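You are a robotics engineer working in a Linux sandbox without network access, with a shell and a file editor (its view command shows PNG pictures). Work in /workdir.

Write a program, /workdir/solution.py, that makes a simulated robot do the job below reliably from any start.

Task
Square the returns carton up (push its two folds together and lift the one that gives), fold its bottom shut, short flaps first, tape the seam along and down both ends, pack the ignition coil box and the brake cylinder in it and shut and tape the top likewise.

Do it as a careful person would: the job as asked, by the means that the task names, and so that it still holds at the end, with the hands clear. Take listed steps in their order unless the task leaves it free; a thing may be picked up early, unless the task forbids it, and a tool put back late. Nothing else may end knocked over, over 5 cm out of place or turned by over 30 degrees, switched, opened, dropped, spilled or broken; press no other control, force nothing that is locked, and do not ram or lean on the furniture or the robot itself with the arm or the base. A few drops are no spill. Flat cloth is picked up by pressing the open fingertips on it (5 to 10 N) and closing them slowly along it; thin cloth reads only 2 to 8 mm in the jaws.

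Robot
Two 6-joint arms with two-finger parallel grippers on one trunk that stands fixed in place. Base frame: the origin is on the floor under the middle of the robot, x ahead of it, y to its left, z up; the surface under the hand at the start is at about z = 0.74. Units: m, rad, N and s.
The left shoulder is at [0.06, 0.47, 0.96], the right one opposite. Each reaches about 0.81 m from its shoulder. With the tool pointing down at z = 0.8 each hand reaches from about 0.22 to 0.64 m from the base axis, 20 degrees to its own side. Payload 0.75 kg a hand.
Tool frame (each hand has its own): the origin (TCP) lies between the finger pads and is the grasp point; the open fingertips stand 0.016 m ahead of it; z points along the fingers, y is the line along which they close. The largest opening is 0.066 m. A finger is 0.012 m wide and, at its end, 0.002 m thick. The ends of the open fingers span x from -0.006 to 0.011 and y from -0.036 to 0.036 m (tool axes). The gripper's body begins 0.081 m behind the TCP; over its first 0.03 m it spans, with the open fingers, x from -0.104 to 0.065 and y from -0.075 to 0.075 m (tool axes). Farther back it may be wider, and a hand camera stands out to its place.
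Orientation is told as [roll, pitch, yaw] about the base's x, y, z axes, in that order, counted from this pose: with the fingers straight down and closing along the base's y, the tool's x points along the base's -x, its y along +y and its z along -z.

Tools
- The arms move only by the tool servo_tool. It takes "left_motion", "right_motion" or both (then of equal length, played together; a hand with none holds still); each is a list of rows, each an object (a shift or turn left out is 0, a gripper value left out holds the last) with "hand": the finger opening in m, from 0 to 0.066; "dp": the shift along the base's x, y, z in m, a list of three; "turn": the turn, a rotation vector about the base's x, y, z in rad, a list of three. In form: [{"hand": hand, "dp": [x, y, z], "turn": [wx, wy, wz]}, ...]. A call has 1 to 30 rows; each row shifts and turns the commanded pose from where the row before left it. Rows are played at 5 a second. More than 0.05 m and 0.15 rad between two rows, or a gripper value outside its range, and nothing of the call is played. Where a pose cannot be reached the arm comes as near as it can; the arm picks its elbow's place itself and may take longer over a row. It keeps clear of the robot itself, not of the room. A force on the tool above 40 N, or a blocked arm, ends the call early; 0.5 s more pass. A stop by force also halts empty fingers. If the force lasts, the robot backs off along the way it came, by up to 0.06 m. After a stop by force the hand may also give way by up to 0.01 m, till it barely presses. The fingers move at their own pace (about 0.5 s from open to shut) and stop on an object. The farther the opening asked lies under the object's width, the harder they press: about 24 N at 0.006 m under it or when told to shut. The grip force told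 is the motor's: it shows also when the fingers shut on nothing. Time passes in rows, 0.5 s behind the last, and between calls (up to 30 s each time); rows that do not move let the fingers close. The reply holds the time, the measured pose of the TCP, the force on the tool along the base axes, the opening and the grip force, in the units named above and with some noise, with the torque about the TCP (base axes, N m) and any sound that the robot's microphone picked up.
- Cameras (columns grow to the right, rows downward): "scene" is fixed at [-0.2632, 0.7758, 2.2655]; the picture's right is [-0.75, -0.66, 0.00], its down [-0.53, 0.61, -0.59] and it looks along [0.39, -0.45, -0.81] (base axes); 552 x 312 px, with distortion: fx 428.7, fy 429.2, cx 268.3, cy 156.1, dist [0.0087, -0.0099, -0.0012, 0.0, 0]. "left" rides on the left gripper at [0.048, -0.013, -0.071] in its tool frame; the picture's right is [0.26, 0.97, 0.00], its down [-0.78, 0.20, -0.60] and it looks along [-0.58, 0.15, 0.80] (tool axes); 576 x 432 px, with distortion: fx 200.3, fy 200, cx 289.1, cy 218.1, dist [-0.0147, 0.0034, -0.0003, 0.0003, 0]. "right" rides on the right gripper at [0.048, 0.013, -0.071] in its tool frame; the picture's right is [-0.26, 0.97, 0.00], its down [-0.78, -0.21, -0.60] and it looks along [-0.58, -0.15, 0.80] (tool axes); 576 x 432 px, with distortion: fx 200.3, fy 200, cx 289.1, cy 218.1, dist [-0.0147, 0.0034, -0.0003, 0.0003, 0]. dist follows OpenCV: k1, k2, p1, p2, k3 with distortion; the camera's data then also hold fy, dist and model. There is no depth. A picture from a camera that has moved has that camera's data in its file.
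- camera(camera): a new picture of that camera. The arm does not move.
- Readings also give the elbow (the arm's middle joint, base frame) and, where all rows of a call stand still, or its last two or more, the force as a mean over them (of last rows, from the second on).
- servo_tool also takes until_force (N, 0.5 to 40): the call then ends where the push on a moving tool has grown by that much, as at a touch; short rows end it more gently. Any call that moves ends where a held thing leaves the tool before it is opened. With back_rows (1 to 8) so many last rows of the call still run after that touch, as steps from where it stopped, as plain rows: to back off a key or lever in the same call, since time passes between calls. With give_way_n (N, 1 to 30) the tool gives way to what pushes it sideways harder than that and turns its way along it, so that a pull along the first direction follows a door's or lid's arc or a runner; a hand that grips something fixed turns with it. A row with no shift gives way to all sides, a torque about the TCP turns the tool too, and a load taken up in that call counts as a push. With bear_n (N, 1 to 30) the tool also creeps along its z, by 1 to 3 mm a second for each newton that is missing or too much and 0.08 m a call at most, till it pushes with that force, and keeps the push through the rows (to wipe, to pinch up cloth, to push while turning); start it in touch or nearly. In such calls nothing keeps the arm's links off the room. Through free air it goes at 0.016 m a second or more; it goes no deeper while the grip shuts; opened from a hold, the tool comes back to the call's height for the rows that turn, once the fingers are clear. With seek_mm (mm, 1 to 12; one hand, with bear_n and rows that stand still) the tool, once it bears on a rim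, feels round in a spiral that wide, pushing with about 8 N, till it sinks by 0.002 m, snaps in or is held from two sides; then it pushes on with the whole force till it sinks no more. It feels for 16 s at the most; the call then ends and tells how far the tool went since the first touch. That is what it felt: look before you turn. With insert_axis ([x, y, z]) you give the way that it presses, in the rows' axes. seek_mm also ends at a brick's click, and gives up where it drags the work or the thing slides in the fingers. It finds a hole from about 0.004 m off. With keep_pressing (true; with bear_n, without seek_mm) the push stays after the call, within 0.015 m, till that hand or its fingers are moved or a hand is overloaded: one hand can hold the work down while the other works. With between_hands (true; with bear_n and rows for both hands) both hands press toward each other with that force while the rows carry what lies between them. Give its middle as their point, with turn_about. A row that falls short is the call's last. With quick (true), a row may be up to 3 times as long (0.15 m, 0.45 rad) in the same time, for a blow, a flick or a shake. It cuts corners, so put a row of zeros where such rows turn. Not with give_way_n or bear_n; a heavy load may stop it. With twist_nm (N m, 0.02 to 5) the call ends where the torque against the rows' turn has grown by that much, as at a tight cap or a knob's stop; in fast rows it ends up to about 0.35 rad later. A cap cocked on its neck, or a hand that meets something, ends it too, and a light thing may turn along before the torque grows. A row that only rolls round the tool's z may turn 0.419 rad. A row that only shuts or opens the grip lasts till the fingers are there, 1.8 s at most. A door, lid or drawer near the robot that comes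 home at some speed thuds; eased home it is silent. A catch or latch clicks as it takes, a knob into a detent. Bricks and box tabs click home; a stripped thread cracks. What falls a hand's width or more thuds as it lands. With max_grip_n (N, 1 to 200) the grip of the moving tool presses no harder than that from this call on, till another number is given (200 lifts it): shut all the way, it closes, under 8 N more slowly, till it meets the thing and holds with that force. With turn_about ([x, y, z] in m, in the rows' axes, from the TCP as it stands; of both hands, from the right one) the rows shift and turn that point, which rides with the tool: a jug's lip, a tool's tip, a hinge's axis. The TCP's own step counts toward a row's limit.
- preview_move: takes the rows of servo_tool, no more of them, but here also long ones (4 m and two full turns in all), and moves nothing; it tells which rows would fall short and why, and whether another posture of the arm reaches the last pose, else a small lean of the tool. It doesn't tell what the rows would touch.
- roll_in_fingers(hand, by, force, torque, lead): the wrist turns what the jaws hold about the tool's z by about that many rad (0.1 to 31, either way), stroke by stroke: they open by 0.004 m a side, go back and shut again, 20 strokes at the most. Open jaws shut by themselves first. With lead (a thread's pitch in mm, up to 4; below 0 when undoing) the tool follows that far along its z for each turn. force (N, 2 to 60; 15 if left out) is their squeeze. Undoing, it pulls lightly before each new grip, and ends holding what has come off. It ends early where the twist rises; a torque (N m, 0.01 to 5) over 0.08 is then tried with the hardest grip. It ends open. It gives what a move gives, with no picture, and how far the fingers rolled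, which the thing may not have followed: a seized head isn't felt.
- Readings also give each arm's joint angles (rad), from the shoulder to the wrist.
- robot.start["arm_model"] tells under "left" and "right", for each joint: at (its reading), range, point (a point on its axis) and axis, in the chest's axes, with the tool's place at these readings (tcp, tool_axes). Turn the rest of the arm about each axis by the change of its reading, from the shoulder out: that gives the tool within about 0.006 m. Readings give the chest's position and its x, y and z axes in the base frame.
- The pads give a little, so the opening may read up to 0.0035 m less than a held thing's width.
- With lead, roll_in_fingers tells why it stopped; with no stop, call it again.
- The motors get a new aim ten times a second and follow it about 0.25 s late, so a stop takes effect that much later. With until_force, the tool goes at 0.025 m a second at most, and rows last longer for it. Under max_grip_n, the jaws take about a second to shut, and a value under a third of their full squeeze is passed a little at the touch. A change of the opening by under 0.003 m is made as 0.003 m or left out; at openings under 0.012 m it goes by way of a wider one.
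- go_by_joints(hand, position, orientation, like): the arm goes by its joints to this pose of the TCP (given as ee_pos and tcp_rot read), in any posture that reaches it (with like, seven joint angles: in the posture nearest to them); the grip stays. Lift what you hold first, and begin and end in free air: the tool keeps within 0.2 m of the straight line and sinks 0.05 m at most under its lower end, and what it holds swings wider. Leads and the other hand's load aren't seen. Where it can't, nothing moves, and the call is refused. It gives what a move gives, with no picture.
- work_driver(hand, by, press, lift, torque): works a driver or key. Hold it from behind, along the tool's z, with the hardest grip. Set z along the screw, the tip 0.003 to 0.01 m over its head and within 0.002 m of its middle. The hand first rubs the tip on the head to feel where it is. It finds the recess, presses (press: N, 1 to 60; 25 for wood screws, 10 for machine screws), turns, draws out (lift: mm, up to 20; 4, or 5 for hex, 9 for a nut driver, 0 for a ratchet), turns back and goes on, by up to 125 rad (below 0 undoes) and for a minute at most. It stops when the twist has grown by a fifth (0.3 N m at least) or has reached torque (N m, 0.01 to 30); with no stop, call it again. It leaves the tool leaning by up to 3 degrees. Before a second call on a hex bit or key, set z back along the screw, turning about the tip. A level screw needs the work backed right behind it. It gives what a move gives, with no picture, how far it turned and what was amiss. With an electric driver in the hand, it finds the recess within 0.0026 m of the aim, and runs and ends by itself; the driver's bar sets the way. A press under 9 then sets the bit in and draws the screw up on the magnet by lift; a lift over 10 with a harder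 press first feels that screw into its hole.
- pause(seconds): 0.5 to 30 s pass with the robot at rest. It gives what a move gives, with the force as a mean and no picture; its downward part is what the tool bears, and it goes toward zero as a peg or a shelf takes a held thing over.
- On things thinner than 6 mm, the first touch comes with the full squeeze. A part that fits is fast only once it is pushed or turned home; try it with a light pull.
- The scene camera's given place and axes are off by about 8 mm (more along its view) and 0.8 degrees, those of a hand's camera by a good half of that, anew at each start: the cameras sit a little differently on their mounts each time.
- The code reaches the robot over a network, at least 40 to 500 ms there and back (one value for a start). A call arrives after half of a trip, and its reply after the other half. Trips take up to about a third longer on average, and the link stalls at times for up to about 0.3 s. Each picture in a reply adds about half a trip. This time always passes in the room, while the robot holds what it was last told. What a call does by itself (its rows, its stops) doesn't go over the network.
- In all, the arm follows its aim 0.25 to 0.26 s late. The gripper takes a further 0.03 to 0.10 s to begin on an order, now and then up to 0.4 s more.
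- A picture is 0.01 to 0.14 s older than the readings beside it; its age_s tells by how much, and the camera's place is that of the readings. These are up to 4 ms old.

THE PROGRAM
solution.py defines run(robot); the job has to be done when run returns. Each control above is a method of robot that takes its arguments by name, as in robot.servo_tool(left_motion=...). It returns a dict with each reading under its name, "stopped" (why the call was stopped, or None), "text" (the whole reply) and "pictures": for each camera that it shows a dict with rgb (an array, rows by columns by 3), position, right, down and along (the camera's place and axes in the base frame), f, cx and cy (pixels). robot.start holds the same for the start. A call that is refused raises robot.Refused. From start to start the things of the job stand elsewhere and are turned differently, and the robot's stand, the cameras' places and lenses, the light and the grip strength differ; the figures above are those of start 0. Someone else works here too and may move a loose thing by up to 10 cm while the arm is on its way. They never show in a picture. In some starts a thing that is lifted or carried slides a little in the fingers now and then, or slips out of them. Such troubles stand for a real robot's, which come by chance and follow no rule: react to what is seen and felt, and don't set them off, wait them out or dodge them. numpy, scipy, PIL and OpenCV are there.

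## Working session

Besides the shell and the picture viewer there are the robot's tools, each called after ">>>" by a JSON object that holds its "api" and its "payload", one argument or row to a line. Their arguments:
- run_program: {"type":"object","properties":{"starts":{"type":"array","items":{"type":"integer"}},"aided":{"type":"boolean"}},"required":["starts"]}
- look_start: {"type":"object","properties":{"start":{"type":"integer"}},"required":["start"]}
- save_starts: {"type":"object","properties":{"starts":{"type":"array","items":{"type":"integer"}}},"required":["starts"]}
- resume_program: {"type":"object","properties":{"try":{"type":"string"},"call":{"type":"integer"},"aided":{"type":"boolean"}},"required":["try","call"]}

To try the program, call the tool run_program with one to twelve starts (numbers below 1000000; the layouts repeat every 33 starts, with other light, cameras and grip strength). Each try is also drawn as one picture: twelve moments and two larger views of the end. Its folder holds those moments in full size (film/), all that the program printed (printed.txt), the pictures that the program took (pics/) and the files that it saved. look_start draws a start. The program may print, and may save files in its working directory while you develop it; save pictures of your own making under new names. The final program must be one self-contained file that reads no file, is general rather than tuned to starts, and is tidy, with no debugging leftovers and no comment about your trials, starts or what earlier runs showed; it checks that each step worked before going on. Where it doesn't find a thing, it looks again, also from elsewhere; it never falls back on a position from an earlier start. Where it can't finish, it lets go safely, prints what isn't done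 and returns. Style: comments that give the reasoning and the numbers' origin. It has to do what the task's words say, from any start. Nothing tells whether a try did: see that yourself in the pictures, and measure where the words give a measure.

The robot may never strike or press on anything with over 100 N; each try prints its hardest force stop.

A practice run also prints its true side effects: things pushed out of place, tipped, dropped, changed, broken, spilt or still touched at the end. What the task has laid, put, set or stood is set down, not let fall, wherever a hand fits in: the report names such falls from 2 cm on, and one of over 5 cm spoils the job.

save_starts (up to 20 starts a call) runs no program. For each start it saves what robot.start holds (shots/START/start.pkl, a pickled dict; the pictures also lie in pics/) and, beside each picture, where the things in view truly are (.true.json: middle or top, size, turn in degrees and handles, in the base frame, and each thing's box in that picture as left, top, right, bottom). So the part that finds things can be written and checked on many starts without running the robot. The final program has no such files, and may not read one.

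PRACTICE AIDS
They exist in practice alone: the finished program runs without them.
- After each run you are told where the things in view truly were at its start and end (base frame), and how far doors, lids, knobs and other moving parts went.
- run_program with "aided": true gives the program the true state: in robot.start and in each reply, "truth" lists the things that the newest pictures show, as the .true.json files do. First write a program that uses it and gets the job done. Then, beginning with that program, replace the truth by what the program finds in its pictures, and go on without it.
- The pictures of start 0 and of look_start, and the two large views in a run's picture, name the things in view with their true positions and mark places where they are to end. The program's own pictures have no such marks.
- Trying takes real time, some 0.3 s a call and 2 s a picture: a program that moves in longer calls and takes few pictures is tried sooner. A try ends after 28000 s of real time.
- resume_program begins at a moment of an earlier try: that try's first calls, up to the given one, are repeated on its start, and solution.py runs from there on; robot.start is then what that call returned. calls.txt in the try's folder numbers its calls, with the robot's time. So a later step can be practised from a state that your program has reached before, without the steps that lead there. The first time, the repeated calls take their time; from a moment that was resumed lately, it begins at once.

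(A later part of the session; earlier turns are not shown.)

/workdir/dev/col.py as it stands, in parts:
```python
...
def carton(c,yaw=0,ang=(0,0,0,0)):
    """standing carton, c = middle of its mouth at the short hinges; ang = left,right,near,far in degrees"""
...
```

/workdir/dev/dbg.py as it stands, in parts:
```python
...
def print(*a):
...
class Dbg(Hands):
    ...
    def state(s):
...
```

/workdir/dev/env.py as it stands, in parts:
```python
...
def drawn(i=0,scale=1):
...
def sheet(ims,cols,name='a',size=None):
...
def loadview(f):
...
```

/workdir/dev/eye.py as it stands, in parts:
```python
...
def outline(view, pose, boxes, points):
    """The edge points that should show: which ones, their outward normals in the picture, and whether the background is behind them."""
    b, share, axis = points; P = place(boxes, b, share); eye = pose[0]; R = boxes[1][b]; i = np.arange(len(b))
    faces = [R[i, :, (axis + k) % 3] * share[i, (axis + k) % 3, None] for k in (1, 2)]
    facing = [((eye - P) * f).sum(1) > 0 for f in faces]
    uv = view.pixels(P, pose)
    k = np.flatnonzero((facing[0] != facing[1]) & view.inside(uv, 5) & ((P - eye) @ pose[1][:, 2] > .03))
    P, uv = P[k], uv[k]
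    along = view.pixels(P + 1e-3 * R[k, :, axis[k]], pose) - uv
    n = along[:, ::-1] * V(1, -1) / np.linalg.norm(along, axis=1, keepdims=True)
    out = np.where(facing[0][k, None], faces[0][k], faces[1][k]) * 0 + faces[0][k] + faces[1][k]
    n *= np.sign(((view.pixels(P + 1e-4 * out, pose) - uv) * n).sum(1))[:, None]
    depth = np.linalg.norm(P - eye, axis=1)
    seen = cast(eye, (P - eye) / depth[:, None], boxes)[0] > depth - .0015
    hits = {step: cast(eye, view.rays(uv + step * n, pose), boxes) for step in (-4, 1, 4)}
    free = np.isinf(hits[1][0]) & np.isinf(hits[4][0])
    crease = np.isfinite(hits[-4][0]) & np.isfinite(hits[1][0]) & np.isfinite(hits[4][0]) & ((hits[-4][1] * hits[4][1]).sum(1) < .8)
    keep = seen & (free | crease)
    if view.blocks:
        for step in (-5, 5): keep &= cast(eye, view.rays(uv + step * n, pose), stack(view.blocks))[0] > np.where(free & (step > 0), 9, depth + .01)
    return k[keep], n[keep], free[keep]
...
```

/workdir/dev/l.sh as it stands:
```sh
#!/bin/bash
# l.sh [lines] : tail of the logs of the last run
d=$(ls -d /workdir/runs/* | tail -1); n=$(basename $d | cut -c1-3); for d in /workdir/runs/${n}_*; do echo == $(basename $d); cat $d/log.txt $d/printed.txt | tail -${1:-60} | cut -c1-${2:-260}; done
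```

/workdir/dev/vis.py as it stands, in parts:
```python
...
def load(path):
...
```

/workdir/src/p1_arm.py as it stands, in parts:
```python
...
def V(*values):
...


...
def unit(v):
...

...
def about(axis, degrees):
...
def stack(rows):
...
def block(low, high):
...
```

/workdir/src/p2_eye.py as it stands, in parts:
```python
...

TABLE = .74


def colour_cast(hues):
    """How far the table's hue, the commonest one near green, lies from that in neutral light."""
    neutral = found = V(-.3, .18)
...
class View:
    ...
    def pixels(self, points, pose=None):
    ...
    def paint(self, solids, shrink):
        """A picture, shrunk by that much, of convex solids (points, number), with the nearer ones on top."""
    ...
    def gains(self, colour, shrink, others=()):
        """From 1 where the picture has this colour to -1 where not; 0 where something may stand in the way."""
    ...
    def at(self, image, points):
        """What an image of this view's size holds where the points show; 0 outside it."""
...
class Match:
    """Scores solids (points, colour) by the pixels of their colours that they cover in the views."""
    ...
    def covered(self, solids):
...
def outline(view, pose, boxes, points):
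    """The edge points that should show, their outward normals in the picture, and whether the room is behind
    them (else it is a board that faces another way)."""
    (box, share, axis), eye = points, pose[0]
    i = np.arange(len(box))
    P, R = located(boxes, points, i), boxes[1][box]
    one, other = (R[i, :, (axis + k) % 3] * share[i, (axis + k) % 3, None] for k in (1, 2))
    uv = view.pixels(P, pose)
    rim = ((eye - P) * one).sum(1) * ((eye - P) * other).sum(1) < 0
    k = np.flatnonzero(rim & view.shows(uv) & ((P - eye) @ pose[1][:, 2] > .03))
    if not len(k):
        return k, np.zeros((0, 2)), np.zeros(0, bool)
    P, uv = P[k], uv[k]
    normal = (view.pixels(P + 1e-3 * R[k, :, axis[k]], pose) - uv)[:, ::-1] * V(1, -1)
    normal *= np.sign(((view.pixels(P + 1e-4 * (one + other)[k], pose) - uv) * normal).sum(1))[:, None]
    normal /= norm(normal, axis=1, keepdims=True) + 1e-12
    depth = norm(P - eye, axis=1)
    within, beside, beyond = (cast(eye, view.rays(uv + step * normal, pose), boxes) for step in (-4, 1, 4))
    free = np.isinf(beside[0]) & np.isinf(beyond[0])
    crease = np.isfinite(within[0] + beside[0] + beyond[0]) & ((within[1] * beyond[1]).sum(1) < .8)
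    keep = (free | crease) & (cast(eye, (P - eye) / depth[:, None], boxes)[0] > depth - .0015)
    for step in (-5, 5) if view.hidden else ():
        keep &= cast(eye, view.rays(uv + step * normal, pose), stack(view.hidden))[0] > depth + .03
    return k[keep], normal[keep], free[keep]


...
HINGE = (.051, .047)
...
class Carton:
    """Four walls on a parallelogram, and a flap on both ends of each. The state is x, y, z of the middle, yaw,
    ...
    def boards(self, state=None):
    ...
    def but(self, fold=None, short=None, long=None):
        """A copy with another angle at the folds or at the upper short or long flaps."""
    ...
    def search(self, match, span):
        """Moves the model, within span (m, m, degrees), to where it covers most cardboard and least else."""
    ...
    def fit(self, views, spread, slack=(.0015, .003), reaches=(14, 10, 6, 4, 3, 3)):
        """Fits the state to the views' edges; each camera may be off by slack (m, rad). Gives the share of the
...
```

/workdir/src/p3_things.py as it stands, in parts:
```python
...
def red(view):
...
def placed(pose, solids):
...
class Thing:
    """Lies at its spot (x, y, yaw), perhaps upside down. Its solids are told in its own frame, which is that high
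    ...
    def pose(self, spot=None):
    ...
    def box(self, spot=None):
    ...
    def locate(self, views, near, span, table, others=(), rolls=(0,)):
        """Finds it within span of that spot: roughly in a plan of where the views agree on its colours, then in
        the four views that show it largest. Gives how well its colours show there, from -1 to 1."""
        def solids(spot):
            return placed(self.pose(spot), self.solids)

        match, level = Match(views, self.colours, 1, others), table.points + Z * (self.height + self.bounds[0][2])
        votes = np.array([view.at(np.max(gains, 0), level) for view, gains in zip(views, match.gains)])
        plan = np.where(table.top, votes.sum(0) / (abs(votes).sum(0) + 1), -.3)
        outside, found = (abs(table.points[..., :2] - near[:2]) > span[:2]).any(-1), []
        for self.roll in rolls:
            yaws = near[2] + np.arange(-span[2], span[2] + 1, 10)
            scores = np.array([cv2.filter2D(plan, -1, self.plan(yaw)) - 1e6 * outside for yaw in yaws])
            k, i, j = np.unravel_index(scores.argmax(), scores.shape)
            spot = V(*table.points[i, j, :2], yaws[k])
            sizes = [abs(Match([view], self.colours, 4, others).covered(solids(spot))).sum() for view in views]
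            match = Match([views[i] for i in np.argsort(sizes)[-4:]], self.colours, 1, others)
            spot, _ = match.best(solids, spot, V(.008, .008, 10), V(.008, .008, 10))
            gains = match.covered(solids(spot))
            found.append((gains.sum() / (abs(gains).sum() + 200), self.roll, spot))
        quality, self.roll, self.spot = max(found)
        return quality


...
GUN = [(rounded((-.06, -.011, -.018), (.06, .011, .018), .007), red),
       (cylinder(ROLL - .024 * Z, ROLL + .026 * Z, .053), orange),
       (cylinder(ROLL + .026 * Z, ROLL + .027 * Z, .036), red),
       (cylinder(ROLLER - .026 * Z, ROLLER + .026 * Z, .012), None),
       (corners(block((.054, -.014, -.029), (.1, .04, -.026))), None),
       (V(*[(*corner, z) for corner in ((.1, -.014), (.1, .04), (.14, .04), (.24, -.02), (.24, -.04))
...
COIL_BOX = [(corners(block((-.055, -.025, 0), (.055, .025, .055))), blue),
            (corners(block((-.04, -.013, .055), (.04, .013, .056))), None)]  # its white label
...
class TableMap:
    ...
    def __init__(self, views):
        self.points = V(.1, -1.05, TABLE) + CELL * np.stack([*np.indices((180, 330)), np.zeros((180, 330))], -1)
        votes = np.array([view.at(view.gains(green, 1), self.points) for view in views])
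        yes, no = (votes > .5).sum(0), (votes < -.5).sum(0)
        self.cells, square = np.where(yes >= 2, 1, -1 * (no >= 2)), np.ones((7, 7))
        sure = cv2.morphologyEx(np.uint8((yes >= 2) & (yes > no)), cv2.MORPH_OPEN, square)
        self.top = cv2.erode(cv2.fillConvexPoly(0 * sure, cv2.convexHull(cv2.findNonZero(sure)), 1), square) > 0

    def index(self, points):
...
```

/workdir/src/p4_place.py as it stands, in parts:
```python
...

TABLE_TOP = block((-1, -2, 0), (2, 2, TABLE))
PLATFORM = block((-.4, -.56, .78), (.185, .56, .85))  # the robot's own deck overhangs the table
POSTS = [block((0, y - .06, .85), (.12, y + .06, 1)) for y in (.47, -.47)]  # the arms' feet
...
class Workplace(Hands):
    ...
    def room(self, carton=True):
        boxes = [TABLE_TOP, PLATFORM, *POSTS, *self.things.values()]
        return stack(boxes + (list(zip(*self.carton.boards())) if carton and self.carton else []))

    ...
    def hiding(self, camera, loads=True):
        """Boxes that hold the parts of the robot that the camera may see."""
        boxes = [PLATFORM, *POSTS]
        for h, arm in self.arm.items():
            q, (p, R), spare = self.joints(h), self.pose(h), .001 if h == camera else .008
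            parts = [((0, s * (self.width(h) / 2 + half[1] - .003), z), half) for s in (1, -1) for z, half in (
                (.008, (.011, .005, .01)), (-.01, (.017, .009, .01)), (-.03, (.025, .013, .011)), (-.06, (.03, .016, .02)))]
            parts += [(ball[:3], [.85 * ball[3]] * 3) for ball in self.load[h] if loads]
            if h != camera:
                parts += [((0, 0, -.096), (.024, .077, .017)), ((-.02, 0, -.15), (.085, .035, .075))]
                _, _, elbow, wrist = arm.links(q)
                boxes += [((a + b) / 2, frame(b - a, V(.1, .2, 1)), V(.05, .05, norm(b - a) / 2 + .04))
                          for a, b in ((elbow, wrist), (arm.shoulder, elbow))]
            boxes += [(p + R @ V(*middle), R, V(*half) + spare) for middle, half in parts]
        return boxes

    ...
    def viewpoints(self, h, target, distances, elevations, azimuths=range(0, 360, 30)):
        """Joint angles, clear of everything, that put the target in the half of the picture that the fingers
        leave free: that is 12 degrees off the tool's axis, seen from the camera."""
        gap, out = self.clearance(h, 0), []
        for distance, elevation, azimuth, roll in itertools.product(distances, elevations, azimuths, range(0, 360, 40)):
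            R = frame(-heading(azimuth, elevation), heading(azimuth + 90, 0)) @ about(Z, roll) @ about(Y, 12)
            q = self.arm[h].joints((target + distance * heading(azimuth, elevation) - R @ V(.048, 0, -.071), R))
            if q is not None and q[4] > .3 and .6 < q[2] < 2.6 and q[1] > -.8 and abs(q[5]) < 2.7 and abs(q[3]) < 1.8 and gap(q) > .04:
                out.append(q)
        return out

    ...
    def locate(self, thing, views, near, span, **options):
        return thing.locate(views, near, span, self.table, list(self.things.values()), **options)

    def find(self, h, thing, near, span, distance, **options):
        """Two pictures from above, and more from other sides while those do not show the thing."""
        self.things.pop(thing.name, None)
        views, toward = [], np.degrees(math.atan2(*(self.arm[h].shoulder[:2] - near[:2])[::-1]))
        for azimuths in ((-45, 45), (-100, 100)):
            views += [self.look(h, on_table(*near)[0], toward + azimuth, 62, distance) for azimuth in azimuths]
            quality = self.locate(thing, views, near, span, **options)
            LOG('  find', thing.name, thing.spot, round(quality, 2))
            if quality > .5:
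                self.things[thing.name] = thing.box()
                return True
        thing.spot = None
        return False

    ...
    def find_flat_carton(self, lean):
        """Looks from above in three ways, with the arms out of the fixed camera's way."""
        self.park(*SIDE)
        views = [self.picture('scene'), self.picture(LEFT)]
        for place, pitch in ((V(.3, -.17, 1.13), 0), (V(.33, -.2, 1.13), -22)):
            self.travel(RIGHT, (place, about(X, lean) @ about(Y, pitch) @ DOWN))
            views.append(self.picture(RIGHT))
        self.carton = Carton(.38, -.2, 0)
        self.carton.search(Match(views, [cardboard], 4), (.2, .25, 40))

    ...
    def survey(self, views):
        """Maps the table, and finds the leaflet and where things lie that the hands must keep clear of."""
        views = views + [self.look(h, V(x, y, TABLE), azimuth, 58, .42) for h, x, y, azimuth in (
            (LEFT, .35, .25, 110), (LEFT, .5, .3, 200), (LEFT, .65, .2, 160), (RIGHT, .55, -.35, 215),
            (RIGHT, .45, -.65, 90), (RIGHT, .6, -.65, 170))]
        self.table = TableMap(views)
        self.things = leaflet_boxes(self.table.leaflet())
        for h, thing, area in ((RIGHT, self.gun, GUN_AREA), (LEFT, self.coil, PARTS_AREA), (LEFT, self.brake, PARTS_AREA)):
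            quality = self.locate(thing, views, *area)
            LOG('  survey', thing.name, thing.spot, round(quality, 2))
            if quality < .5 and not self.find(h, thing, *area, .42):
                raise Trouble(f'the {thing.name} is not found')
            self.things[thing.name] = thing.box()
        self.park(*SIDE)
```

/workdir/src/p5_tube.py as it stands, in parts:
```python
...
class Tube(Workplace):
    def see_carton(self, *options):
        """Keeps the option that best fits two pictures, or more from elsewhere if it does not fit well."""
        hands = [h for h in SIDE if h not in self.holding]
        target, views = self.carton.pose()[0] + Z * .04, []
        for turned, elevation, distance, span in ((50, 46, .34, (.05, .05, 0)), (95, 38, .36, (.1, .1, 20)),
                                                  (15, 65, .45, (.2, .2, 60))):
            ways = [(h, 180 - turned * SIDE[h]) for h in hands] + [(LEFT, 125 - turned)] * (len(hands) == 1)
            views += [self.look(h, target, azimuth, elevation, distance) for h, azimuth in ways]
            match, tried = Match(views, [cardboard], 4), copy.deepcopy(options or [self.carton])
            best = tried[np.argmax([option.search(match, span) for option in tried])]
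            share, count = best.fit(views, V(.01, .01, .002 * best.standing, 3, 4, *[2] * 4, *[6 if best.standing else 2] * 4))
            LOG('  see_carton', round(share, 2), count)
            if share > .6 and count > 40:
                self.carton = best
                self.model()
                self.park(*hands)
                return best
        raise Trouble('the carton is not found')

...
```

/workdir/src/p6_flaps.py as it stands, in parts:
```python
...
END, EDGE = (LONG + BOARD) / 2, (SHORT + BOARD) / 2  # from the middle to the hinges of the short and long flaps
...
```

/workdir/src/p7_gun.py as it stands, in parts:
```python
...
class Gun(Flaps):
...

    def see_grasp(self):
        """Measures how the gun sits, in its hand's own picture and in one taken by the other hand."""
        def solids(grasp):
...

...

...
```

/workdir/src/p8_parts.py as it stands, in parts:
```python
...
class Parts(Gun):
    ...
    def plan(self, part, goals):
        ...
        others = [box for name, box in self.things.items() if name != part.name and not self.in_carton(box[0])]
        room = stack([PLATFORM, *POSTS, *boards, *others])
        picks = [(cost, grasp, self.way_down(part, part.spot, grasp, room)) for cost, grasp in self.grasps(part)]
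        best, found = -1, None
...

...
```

>>> {"api": "resume_program", "payload": {
  "try": "087_start4",
  "call": 399,
  "aided": true
}}

```text
start 4: the program ran to its end; ended at 916 s after 18 calls; force stops 0; side effects: returns gun is still touched; picture: runs/088_start4/film.png
truly, at the start (base frame, m): ignition coil box middle [0.608, 0.241, 0.767], turned 120.0 degrees; returns carton inside top [0.372, -0.168, 0.828], turned -111.0 degrees; brake cylinder middle [0.375, 0.157, 0.763], turned 0.0 degrees; returns carton left bottom flap middle [0.342, -0.119, 0.749], turned to 0.0 degrees (shut 90.0, open 0.0); returns carton front bottom flap middle [0.326, -0.151, 0.742], turned to 0.0 degrees (shut 90.0, open 0.0); returns carton left wall middle [0.426, -0.151, 0.749], turned to 2.0 degrees (shut 90.0, open 0.0); returns carton back bottom flap middle [0.266, -0.31, 0.752], turned to 0.0 degrees (shut 90.0, open 0.0); returns carton back wall middle [0.353, -0.343, 0.752], turned to 178.0 degrees (shut 90.0, open 0.0); returns carton left top flap middle [0.51, -0.183, 0.749], turned to 0.0 degrees (shut 90.0, open 0.0); returns carton front top flap middle [0.501, -0.218, 0.742], turned to 0.0 degrees (shut 90.0, open 0.0); returns carton back top flap middle [0.441, -0.376, 0.752], turned to 0.0 degrees (shut 90.0, open 0.0)
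truly, at the end (base frame, m): returns carton middle [0.245, -0.205, 0.876], turned -84.0 degrees; ignition coil box middle [0.608, 0.241, 0.767], turned 120.0 degrees; returns carton inside top [0.331, -0.196, 0.921], turned -84.0 degrees; brake cylinder middle [0.469, 0.265, 0.763], turned 90.0 degrees; red tape gun middle [0.586, -0.736, 0.796], turned -61.0 degrees
truly, parts that move: returns carton left bottom flap turns from 90 (shut) to 0 (open) degrees: 0 at the start, 0 to 157 on the way, 95.2 at the end; returns carton front bottom flap turns from 90 (shut) to 0 (open) degrees: 0 at the start, 0 to 90.6 on the way, 90.6 at the end; returns carton left wall turns from 90 (shut) to 0 (open) degrees: 2 at the start, 2 to 135 on the way, 90.2 at the end; returns carton back bottom flap turns from 90 (shut) to 0 (open) degrees: 0 at the start, 0 to 90.6 on the way, 90.5 at the end; returns carton back wall turns from 90 (shut) to 0 (open) degrees: 178 at the start, 45 to 178 on the way, 89.8 at the end; returns carton left top flap turns from 90 (shut) to 0 (open) degrees: 0 at the start, 0 to 0 on the way, 0 at the end; returns carton front top flap turns from 90 (shut) to 0 (open) degrees: 0 at the start, -0.2 to 2 on the way, 0.7 at the end; returns carton back top flap turns from 90 (shut) to 0 (open) degrees: 0 at the start, -0.9 to 2 on the way, 0.7 at the end
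```

```bash
cd /workdir/dev; ./l.sh 60 130 | sed 's/ l(.*//;s/ c(.*//;s/| roller.*//'
```

```text
== 088_start4
#222 t892 start R(351,-478,1232) e0,0,1 F-1,1,-6 w23 b:f91,b90 t:
      handle 360,-471,1230 dir [-0.05  0.46 -0.89] tool -1,5,11
   gun  pivot 59.1 swing -7.0 at -4,-5,-10 w23.4 
#223 t896 mid R(451,-547,1157) e1,3,7 F0,-2,0 w22 b:f91,b90 t:
      handle 461,-542,1153 dir [-0.02  0.16 -0.99] tool -2,5,11
   gun  pivot 60.4 swing -1.9 at -3,-5,-11 w22.2 
#224 t902 above R(642,-668,999) e1,2,8 F1,-1,-1 w22 b: t:
      handle 654,-656,1001 dir [ 0.2   0.27 -0.94] tool -5,6,15
   gun  pivot 61.5 swing -0.5 at -3,-6,-15 w21.8 
#226 t903 way0 R(643,-669,985) e1,1,9 F1,0,-1 w22 b: t:
      handle 654,-657,986 dir [ 0.21  0.28 -0.94] tool -4,6,15
   gun  pivot 60.9 swing -0.0 at -4,-6,-15 w21.8 
#228 t905 way R(618,-678,985) e3,2,18 F8,-7,-2 w22 b: t:
      handle 629,-667,985 dir [ 0.07  0.2  -0.98] tool -5,6,14
   gun  pivot 60.8 swing -0.1 at -2,-6,-15 w21.8 
#229 t906 way R(593,-688,987) e4,3,28 F3,-1,2 w22 b: t:
      handle 604,-677,984 dir [-0.05  0.11 -0.99] tool -5,6,14
   gun  pivot 59.7 swing -1.0 at -3,-6,-15 w21.8 
#231 t908 way R(571,-698,985) e9,4,40 F6,-2,10 w22 b: t:
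      handle 582,-687,982 dir [-0.03  0.06 -1.  ] tool -6,6,14
   gun  pivot 57.0 swing -2.2 at -2,-6,-14 w21.8 
#232 t910 way R(547,-708,975) e11,5,45 F5,-2,11 w24 b: t:
      handle 557,-697,973 dir [ 0.02 -0.04 -1.  ] tool -7,6,12
   gun  pivot 53.5 swing -7.3 at -1,-6,-14 w23.8 
#234 t912 way R(544,-711,934) e14,4,40 F-1,0,16 w37 b: t:
      handle 555,-695,937 dir [ 0.16 -0.32 -0.94] tool -15,9,9
   gun  pivot 47.2 swing -24.0 at 8,-6,-17 w37.1 
#235 t913 way R(544,-717,904) e19,0,47 F-6,6,21 w39 b: t:
      handle 559,-694,909 dir [ 0.17 -0.47 -0.86] tool -22,13,11
   gun  pivot 45.5 swing -33.6 at 14,-6,-24 w38.6 
  NOTE #237 ['stopped in row 6 (right hand): the held thing left the tool; the commanded pose is now the measured one']
tems()}, **options)
  File "solution.py", line 1816, in play
    super().play(paths,*a,**k)
  File "solution.py", line 294, in play
    self.send({h: [entry[0] for entry in plan] for h, plan in plans.items()}, grip or {}, options)
  File "solution.py", line 283, in send
    raise Trouble(f"a move was cut short ({reply['stopped'] or 'out of reach'})")
<run_path>.Trouble: a move was cut short (stopped in row 6 (right hand): the held thing left the tool; the commanded pose is now t

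#237 t916  L(351,424,1104) e0,0,0 F3,-1,3 w0 R(537,-713,828) e0,0,0 F-1,1,0 w0 b: t:
```

```bash
cd /workdir/dev; cat > c.py <<'E'
from env import *
ims=[]
def ld(run,st,n): return loadview('/workdir/runs/%03d_start%d/view%03d.pkl'%(run,st,n))
def lst(run,st,by):
    fs=sorted(glob.glob('/workdir/runs/%03d_start%d/view*.pkl'%(run,st)),key=lambda f:int(f.split('view')[-1][:-4]))
    return [int(f.split('view')[-1][:-4]) for f in fs if by in pickle.load(open(f,'rb'))['by']]
for st,th,spot,k in ((1,Thing('c',0,COIL_BOX),(.5374,.186,61),0),(2,Thing('c',0,COIL_BOX),(.496,.1574,-40.2),0),(3,Thing('c',0,COIL_BOX),(.7077,.1952,51.8),1),(4,Thing('g',.029,GUN),(.5396,-.7114,22.2),6),(4,Thing('g',.029,GUN),(.5396,-.7114,22.2),7)):
    th.spot=V(*spot); v=ld(87,st,lst(87,st,'find')[k])
    im=v.rgb[:,:,::-1].copy(); P=v.paint([(p,1 if c else 2) for p,c in placed(th.pose(),th.solids)],1); im[cv2.Canny(P*80,10,20)>0]=(0,0,255)
    g=np.max([v.gains(c,1) for c in th.colours],0); g=cv2.cvtColor(np.uint8(127*(g+1)),cv2.COLOR_GRAY2BGR);g[cv2.Canny(P*80,10,20)>0]=(0,0,255)
    uv=v.pixels(th.box()[0]); r=60 if th.name!='g' else 150
    for i in (im,g): i=cv2.copyMakeBorder(i,r,r,r,r,0); x,y=np.int32(uv)+r; ims.append(i[y-r:y+r,x-r:x+r])
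    print(v.cast, np.percentile(v.yellow[P==1],[10,25,50,75,90]), np.percentile(v.red[P==1],[10,25,50,75,90]), np.percentile(v.light[P==1],[10,50,90]))
sheet(ims[::2]+ims[1::2],5,size=(260,260))
E
python3 c.py
```

```text
[0.0384 0.0117] [-0.476  -0.4593 -0.4261 -0.1874  0.071 ] [-0.5926 -0.4881 -0.4385 -0.3924 -0.2367] [4.116  4.6751 4.7469]
[ 0.0267 -0.0087] [-0.4714 -0.4482 -0.3983 -0.2174  0.0569] [-0.5347 -0.4663 -0.3893 -0.3072 -0.1469] [4.2832 4.8634 5.0423]
[ 0.0386 -0.005 ] [-0.4517 -0.4396 -0.4103 -0.3189 -0.0195] [-0.4925 -0.4236 -0.3751 -0.3242 -0.2769] [4.2208 4.8781 4.9511]
[-0.0308 -0.0039] [0.0513 0.076  0.2319 0.6093 0.8398] [0.1923 0.3505 0.4651 0.6815 1.113 ] [3.8998 4.6936 5.1178]
[-0.0308 -0.0039] [0.0759 0.1055 0.1678 0.5847 0.9325] [0.1129 0.3128 0.4953 0.7817 0.9485] [3.6903 4.6952 5.2966]
```

View /workdir/view/a.png

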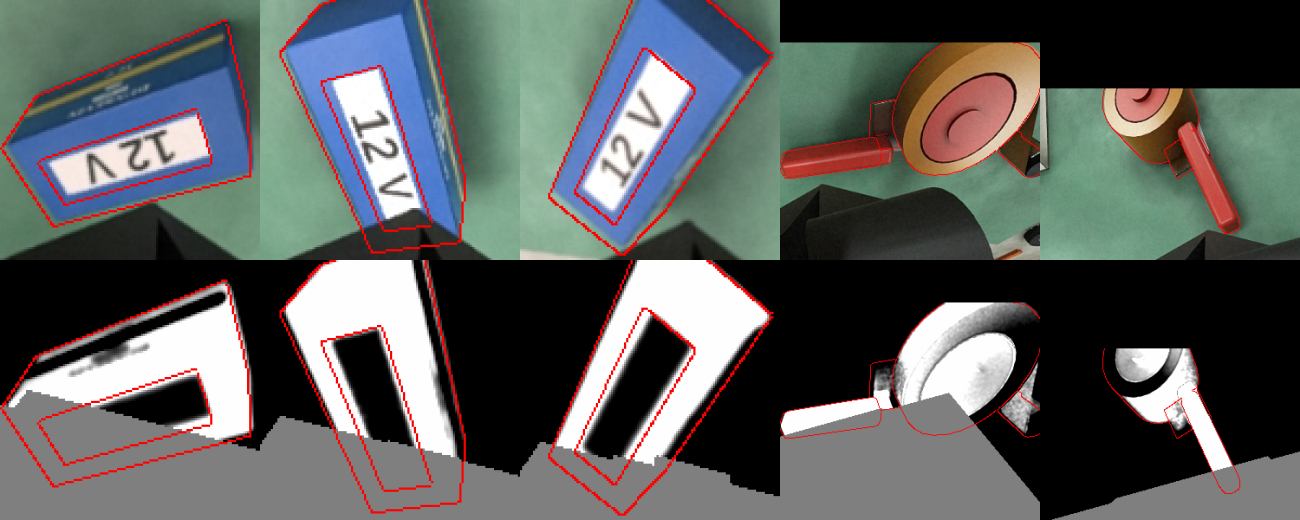

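```bash
cd /workdir; cat > dev/ed.py <<'E'
def sub(f,a,b,n=1):
    f='/workdir/'+f; s=open(f).read(); assert s.count(a)==n,(f,a,s.count(a)); open(f,'w').write(s.replace(a,b))
def span(f,a,b,new):
    f='/workdir/'+f; s=open(f).read(); assert s.count(a)==1,(f,a,s.count(a)); i=s.index(a); j=s.index(b,i) if b else len(s); open(f,'w').write(s[:i]+new+s[j:])
P={i:'src/'+n for i,n in enumerate(['p1_arm.py','p2_eye.py','p3_things.py','p4_place.py','p5_tube.py','p6_flaps.py','p7_gun.py','p8_parts.py','p9_job.py'],1)}
E
cd dev; python3 - <<'E'
from ed import *
sub(P[2],"TABLE = .74\n","""TABLE = .74
TABLE_TOP = block((-1, -2, 0), (2, 2, TABLE))
PLATFORM = block((-.4, -.56, .78), (.185, .56, .85))  # the robot's own deck overhangs the table
DECK = [PLATFORM, *(block((0, y - .06, .85), (.12, y + .06, 1)) for y in (.47, -.47))]  # with the arms' feet
""")
span(P[4],"TABLE_TOP = block","PARK = ","")
sub(P[4],"[TABLE_TOP, PLATFORM, *POSTS, *self.things.values()]","[TABLE_TOP, *DECK, *self.things.values()]")
sub(P[4],"boxes = [PLATFORM, *POSTS]\n","boxes = []\n")
sub(P[4],"the parts of the robot that","the parts of the arms that")
sub(P[8],"[PLATFORM, *POSTS, *boards","[*DECK, *boards")
sub(P[2],"for step in (-5, 5) if view.hidden else ():","for step in (-5, 5):")
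sub(P[2],"stack(view.hidden))[0]","stack(view.hidden + DECK))[0]")
sub(P[4],"Match(views, [cardboard], 4), (.2, .25, 40))","Match(views, [cardboard], 4, DECK), (.2, .25, 40))")
sub(P[5],"Match(views, [cardboard], 4), copy","Match(views, [cardboard], 4, DECK * (not self.carton.standing)), copy")
sub(P[3],"view.at(view.gains(green, 1), self.points)","view.at(view.gains(green, 1, DECK), self.points)")
sub(P[4],"""        return thing.locate(views, near, span, self.table, list(self.things.values()), **options)""",
"""        others = [*DECK, *self.things.values(), *zip(*self.carton.boards())]
        return thing.locate(views, near, span, self.table, others, **options)""")
sub(P[4],"quality > .5","quality > .4"); sub(P[4],"quality < .5","quality < .4")
sub(P[4],"that is 12 degrees off","that is 5 degrees off"); sub(P[4],"about(Y, 12)","about(Y, 5)")
sub(P[3],"""            gains = match.covered(solids(spot))
            found.append((gains.sum() / (abs(gains).sum() + 200), self.roll, spot))
""","""            gains = [match.covered([(points, c if c is colour else None) for points, c in solids(spot)])
                     for colour in self.colours]
            found.append((sum(g.sum() for g in gains), min(g.sum() / (abs(g).sum() + 200) for g in gains), self.roll, spot))
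""")
sub(P[3],"quality, self.roll, self.spot = max(found)","_, quality, self.roll, self.spot = max(found)")
E
cat >> env.py <<'E'
def ld(run,st,n):
    v=loadview('/workdir/runs/%03d_start%d/view%03d.pkl'%(run,st,n))
    if run<89: v.hidden=v.hidden[3:]
    return v
def lst(run,st,by):
    fs=sorted(glob.glob('/workdir/runs/%03d_start%d/view*.pkl'%(run,st)),key=lambda f:int(f.split('view')[-1][:-4]))
    return [int(f.split('view')[-1][:-4]) for f in fs if by in pickle.load(open(f,'rb'))['by']]
def cart(v): c=Carton(0,0,0); c.standing,c.state=v.carton[0],v.carton[1].copy(); return c
E
cat > d.py <<'E'
from env import *
ims=[]
for ns in ((547,549),(564,566),(581,583)):
    vs=[ld(87,3,n) for n in ns]; c=cart(vs[0]); m=Match(vs,[cardboard],4)
    for a in (0,-14,-27):
        o=c.but(long=a); sc=o.search(m,(.05,.05,0)); s0=o.state[[0,1,3]].copy()
        print(ns,a,round(sc),s0,o.fit(vs,V(.01,.01,.002,3,4,*[2]*4,*[6]*4)),np.round(o.state[9:]))
        if ns[0]==564 and a!=-14: ims+=[drawn(0)[:260],drawn(1)[:260]]
sheet(ims,2)
for st,ns in ((3,(388,391,394,397,401,405,408,411)),(4,(541,544,547,550,554,558,561,564))):
  for n in ns:
    view=ld(87,st,n); c=cart(view); p,R=c.pose(); p=p+Z*HINGE[0]; o='%d '%n
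    for side in (1,-1):
        across=p+(V(*[(0,side*END,-z) for z in (.012,.02,.028,.036)])+V(-.05,-.008,.008,.05)[:,None,None]*X)@R.T
        f=unit(view.pose[0]-across[1].mean(0))@R@Y*side
        if f>.15:
            y=view.at(view.yellow,across); sh=view.at(view.gains(cardboard,1),across)
            o+='side %d f%.2f '%(side,f)+str(np.round(y[1:3]-y[::3],2).tolist())+str((sh>0).sum(1))+' light %.1f'%view.at(view.light,across).mean()
    if len(o)>5: print(o)
E
python3 d.py
```

```text
(547, 549) 0 3423 [ 0.3452  0.0011 -0.0319] (np.float64(0.9142857142857143), np.int64(128)) [ 2. -0. -1.  0.]
(547, 549) -14 3357 [0.3459 0.0011 0.1734] (np.float64(0.7972027972027972), np.int64(114)) [-13.   0.  -3.   0.]
(547, 549) -27 3254 [ 0.3471  0.0012 -0.8846] (np.float64(0.5117647058823529), np.int64(87)) [-26.   1. -23.  -0.]
(564, 566) 0 3422 [0.3481 0.0047 0.4715] (np.float64(0.7357142857142858), np.int64(103)) [ 0. -0.  3.  0.]
(564, 566) -14 3383 [0.3468 0.0044 0.5176] (np.float64(0.8284023668639053), np.int64(140)) [-16.  -0. -23.  -0.]
(564, 566) -27 3382 [ 0.3469  0.0055 -0.2638] (np.float64(0.8421052631578947), np.int64(144)) [-26.  -0. -23.   0.]
(581, 583) 0 3419 [0.3494 0.0073 0.5885] (np.float64(0.7304964539007093), np.int64(103)) [ 0. -0.  3.  0.]
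(581, 583) -14 3389 [0.3489 0.0073 0.0383] (np.float64(0.7168674698795181), np.int64(119)) [-17.  -0. -15.   0.]
(581, 583) -27 3395 [0.3493 0.0081 0.7887] (np.float64(0.8554913294797688), np.int64(148)) [-25.  -0. -23.   0.]
388 side 1 f0.74 [[-0.0, -0.0, -0.009999999776482582, -0.0], [0.009999999776482582, 0.019999999552965164, 0.009999999776482582, 0.009999999776482582]][4 4 4 4] light 4.7
391 side -1 f0.73 [[0.44999998807907104, 0.4099999964237213, 0.4000000059604645, 0.38999998569488525], [0.38999998569488525, 0.44999998807907104, 0.44999998807907104, 0.4000000059604645]][4 4 4 4] light 4.2
394 side 1 f0.21 [[-0.019999999552965164, 0.019999999552965164, 0.029999999329447746, 0.029999999329447746], [0.20999999344348907, 0.27000001072883606, 0.2199999988079071, 0.12999999523162842]][4 2 0 0] light 4.6
408 side 1 f0.56 [[-0.009999999776482582, -0.0, -0.019999999552965164, -0.009999999776482582], [-0.019999999552965164, -0.0, 0.0, 0.009999999776482582]][4 4 4 4] light 4.8
411 side -1 f0.49 [[0.3100000023841858, 0.3100000023841858, 0.3499999940395355, 0.33000001311302185], [0.3100000023841858, 0.30000001192092896, 0.33000001311302185, 0.3199999928474426]][4 4 4 4] light 4.3
541 side 1 f0.73 [[0.5400000214576721, 0.5899999737739563, 0.5899999737739563, 0.5699999928474426], [0.5899999737739563, 0.6100000143051147, 0.5799999833106995, 0.5899999737739563]][4 4 4 4] light 4.4
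544 side -1 f0.77 [[0.4000000059604645, 0.5199999809265137, 0.4099999964237213, 0.46000000834465027], [0.5299999713897705, 0.4000000059604645, 0.47999998927116394, 0.47999998927116394]][0 1 2 3] light 4.0
550 side -1 f0.15 [[0.09000000357627869, 0.03999999910593033, -0.11999999731779099, -0.10000000149011612], [-0.23000000417232513, -0.18000000715255737, -0.07999999821186066, -0.009999999776482582]][0 0 0 0] light 3.7
561 side 1 f0.55 [[0.6299999952316284, 0.6200000047683716, 0.6200000047683716, 0.6200000047683716], [0.5799999833106995, 0.6600000262260437, 0.5799999833106995, 0.6299999952316284]][4 4 4 4] light 4.4
564 side -1 f0.45 [[0.3499999940395355, 0.33000001311302185, 0.2800000011920929, 0.28999999165534973], [0.33000001311302185, 0.30000001192092896, 0.25, 0.28999999165534973]][4 4 4 4] light 4.0
```

View /workdir/view/a.png

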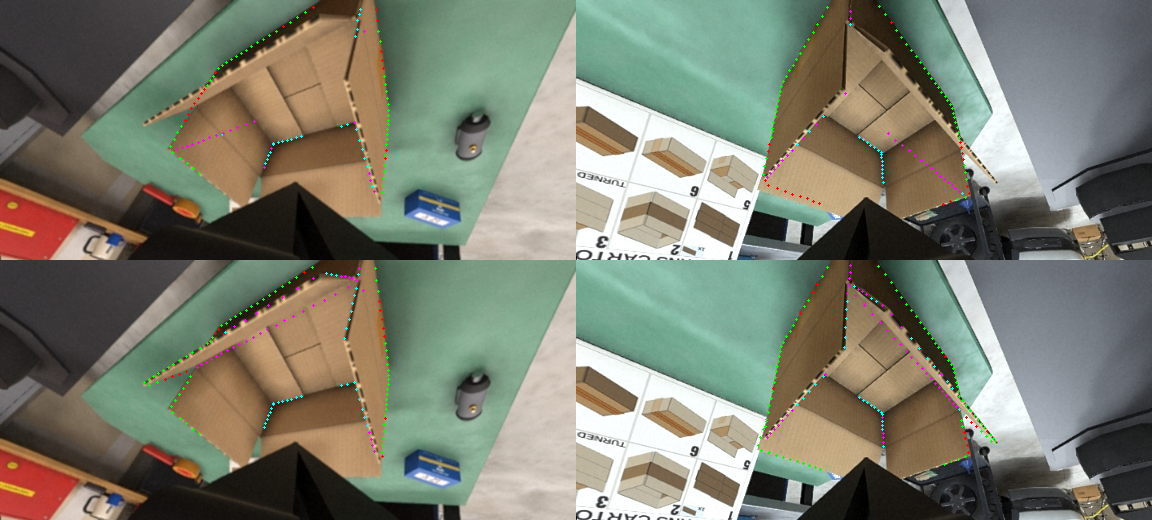

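```bash
cd /workdir/dev; cat > r.py <<'E'
# r.py run start from to : compact roll log
import sys,re
out=''
for l in open('/workdir/runs/%03d_start%s/log.txt'%(int(sys.argv[1]),sys.argv[2])):
    m=re.match(r'#(\d+) t\d+ roll (.*) R\(.*?\) (e\S+) (F\S+) w',l)
    if m: n=int(m[1]); on=int(sys.argv[3])<=n<=int(sys.argv[4]); out+=('\n#%d %s %s %s %s'%(n,m[2],m[3],m[4],snd) if on else ''); snd=''; last=on; continue
    m=re.match(r"  NOTE #\d+ \['heard: (.*?)'",l)
    if m: snd=m[1].replace('rip, ','r').replace('rip','r'); continue
    if 'see_grasp' in l or 'model' in l: snd=''; last=False
    m=re.match(r'   gun  pivot (\S+) swing (\S+) at (\S+) w(\S+) \| roller (\S+) th (\S+)',l)
    if m and last: out+=' | p%s s%s w%s roller %s th%s'%(m[1],m[2],m[4],m[5],m[6])
print(out)
E
python3 r.py 87 3 316 352; python3 r.py 87 3 448 458; python3 r.py 87 4 374 382
```

```text
#320 -0.075 0.03 72 0 0 0 e0,0,-1 F4,3,1  | p54.2 s-0.5 w21.8 roller -4,-77,30 th73
#321 -0.075 0.014 72 0 -9 0 e0,-2,0 F1,1,8 r | p54.8 s-0.8 w21.8 roller -5,-79,15 th73
#322 -0.12 0.014 72 -2 -9 3 e-1,-4,-9 F0,1,-1 r | p54.7 s0.2 w21.8 roller -10,-141,4 th76
#323 -0.137 0.01 72 0 0 0 e1,-1,-1 F4,2,1  | p54.6 s0.0 w21.8 roller -3,-139,9 th72
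#324 -0.136 -0.012 72 3 0 0 e0,0,3 F3,2,0  | p54.4 s-1.2 w21.8 roller -1,-143,-9 th73
#325 -0.136 -0.02 72 3 -3 0 e0,-1,-4 F4,-2,1 snap | p54.7 s-1.5 w21.8 roller -5,-146,-24 th74
#342 0.138 -0.04 95 -3 0 2 e0,0,-2 F2,15,-2  | p54.5 s0.6 w21.8 roller -8,136,-42 th96
#343 0.136 -0.04 95 -6 0 8 e-1,-2,0 F-2,-8,-7  | p55.3 s6.9 w23.2 roller -12,137,-42 th94
#344 0.136 -0.022 94 -6 2 8 e-1,0,-2 F0,5,-8  | p54.7 s7.3 w23.4 roller -9,137,-25 th94
#345 0.136 -0.005 92 -6 2 8 e0,-1,0 F0,7,-6  | p55.3 s7.1 w23.4 roller -10,136,-6 th92
#346 0.136 -0.002 88 -3 2 2 e3,-1,1 F2,13,0  | p55.7 s2.2 w22.0 roller -8,136,-4 th88
#347 0.133 0.01 85 -3 0 2 e4,-1,0 F2,12,1  | p55.7 s1.9 w21.8 roller -7,130,7 th86
#348 0.122 0.017 80 -3 -2 2 e4,-1,1 F2,10,3  | p56.0 s1.1 w21.8 roller -7,113,15 th82
#349 0.1 0.014 76 -3 -9 4 e1,-1,5 F1,5,9 r | p55.7 s1.0 w21.8 roller -6,89,14 th79
#350 0.03 0.014 70 -3 -9 5 e4,-2,5 F1,4,9 rrrr | p55.2 s1.2 w21.8 roller -2,17,15 th73
#351 -0.04 0.014 62 -3 -9 6 e2,-2,2 F0,4,7 rr | p54.4 s4.3 w22.6 roller 0,-40,14 th62
#352 -0.09 0.014 48 -3 -8 6 e3,-1,-1 F1,2,4 rrr | p53.9 s6.3 w23.2 roller 0,-87,14 th47

#452 0.138 -0.04 95 -3 0 2 e0,-1,-2 F3,16,-1  | p46.0 s0.4 w21.8 roller -7,134,-39 th96
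#453 0.136 -0.04 95 -6 0 8 e-3,-1,-1 F-3,-8,-10 r | p46.4 s6.4 w23.2 roller -11,135,-41 th95
#454 0.136 -0.022 94 -6 2 8 e-3,0,-1 F1,6,-8  | p46.4 s6.3 w23.2 roller -11,135,-22 th94
#455 0.136 -0.005 92 -6 2 8 e-4,0,1 F1,9,-5  | p45.6 s6.7 w23.2 roller -8,137,-4 th92
#456 0.136 -0.002 88 -3 2 2 e0,-2,1 F3,14,0 r | p46.3 s2.9 w22.2 roller -5,136,-2 th88
#457 0.133 0.01 85 -3 0 2 e0,-1,-2 F2,13,1  | p47.1 s2.1 w22.0 roller -8,130,8 th86
#458 0.122 0.017 80 -3 -2 2 e2,-3,-1 F2,9,4  | p46.7 s0.5 w21.8 roller -6,109,16 th83

#375 0.138 -0.04 95 -3 0 2 e0,0,-1 F2,12,-3  | p56.4 s1.2 w21.8 roller 1,142,-42 th95
#376 0.136 -0.04 95 -6 0 8 e-2,1,0 F-1,-6,-7 r | p56.8 s5.4 w22.6 roller -3,142,-44 th95
#377 0.136 -0.022 94 -6 2 8 e-2,1,0 F1,6,-8  | p57.1 s6.3 w22.6 roller -5,142,-25 th93
#378 0.136 -0.005 92 -6 2 8 e-2,0,1 F0,8,-6  | p57.0 s6.6 w22.6 roller -4,142,-7 th91
#379 0.136 -0.002 88 -3 2 2 e2,-1,2 F2,12,0  | p58.2 s3.1 w21.8 roller -4,142,-4 th87
#380 0.133 0.01 85 -3 0 2 e1,-1,0 F2,11,0  | p57.8 s2.7 w21.8 roller -4,137,7 th85
#381 0.122 0.017 80 -3 -2 2 e-1,1,-2 F1,10,1  | p58.4 s2.8 w21.8 roller -8,130,12 th79
#382 0.1 0.014 76 -3 -9 4 e1,-2,4 F0,5,9 r | p58.3 s2.3 w21.8 roller -3,98,15 th77
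```

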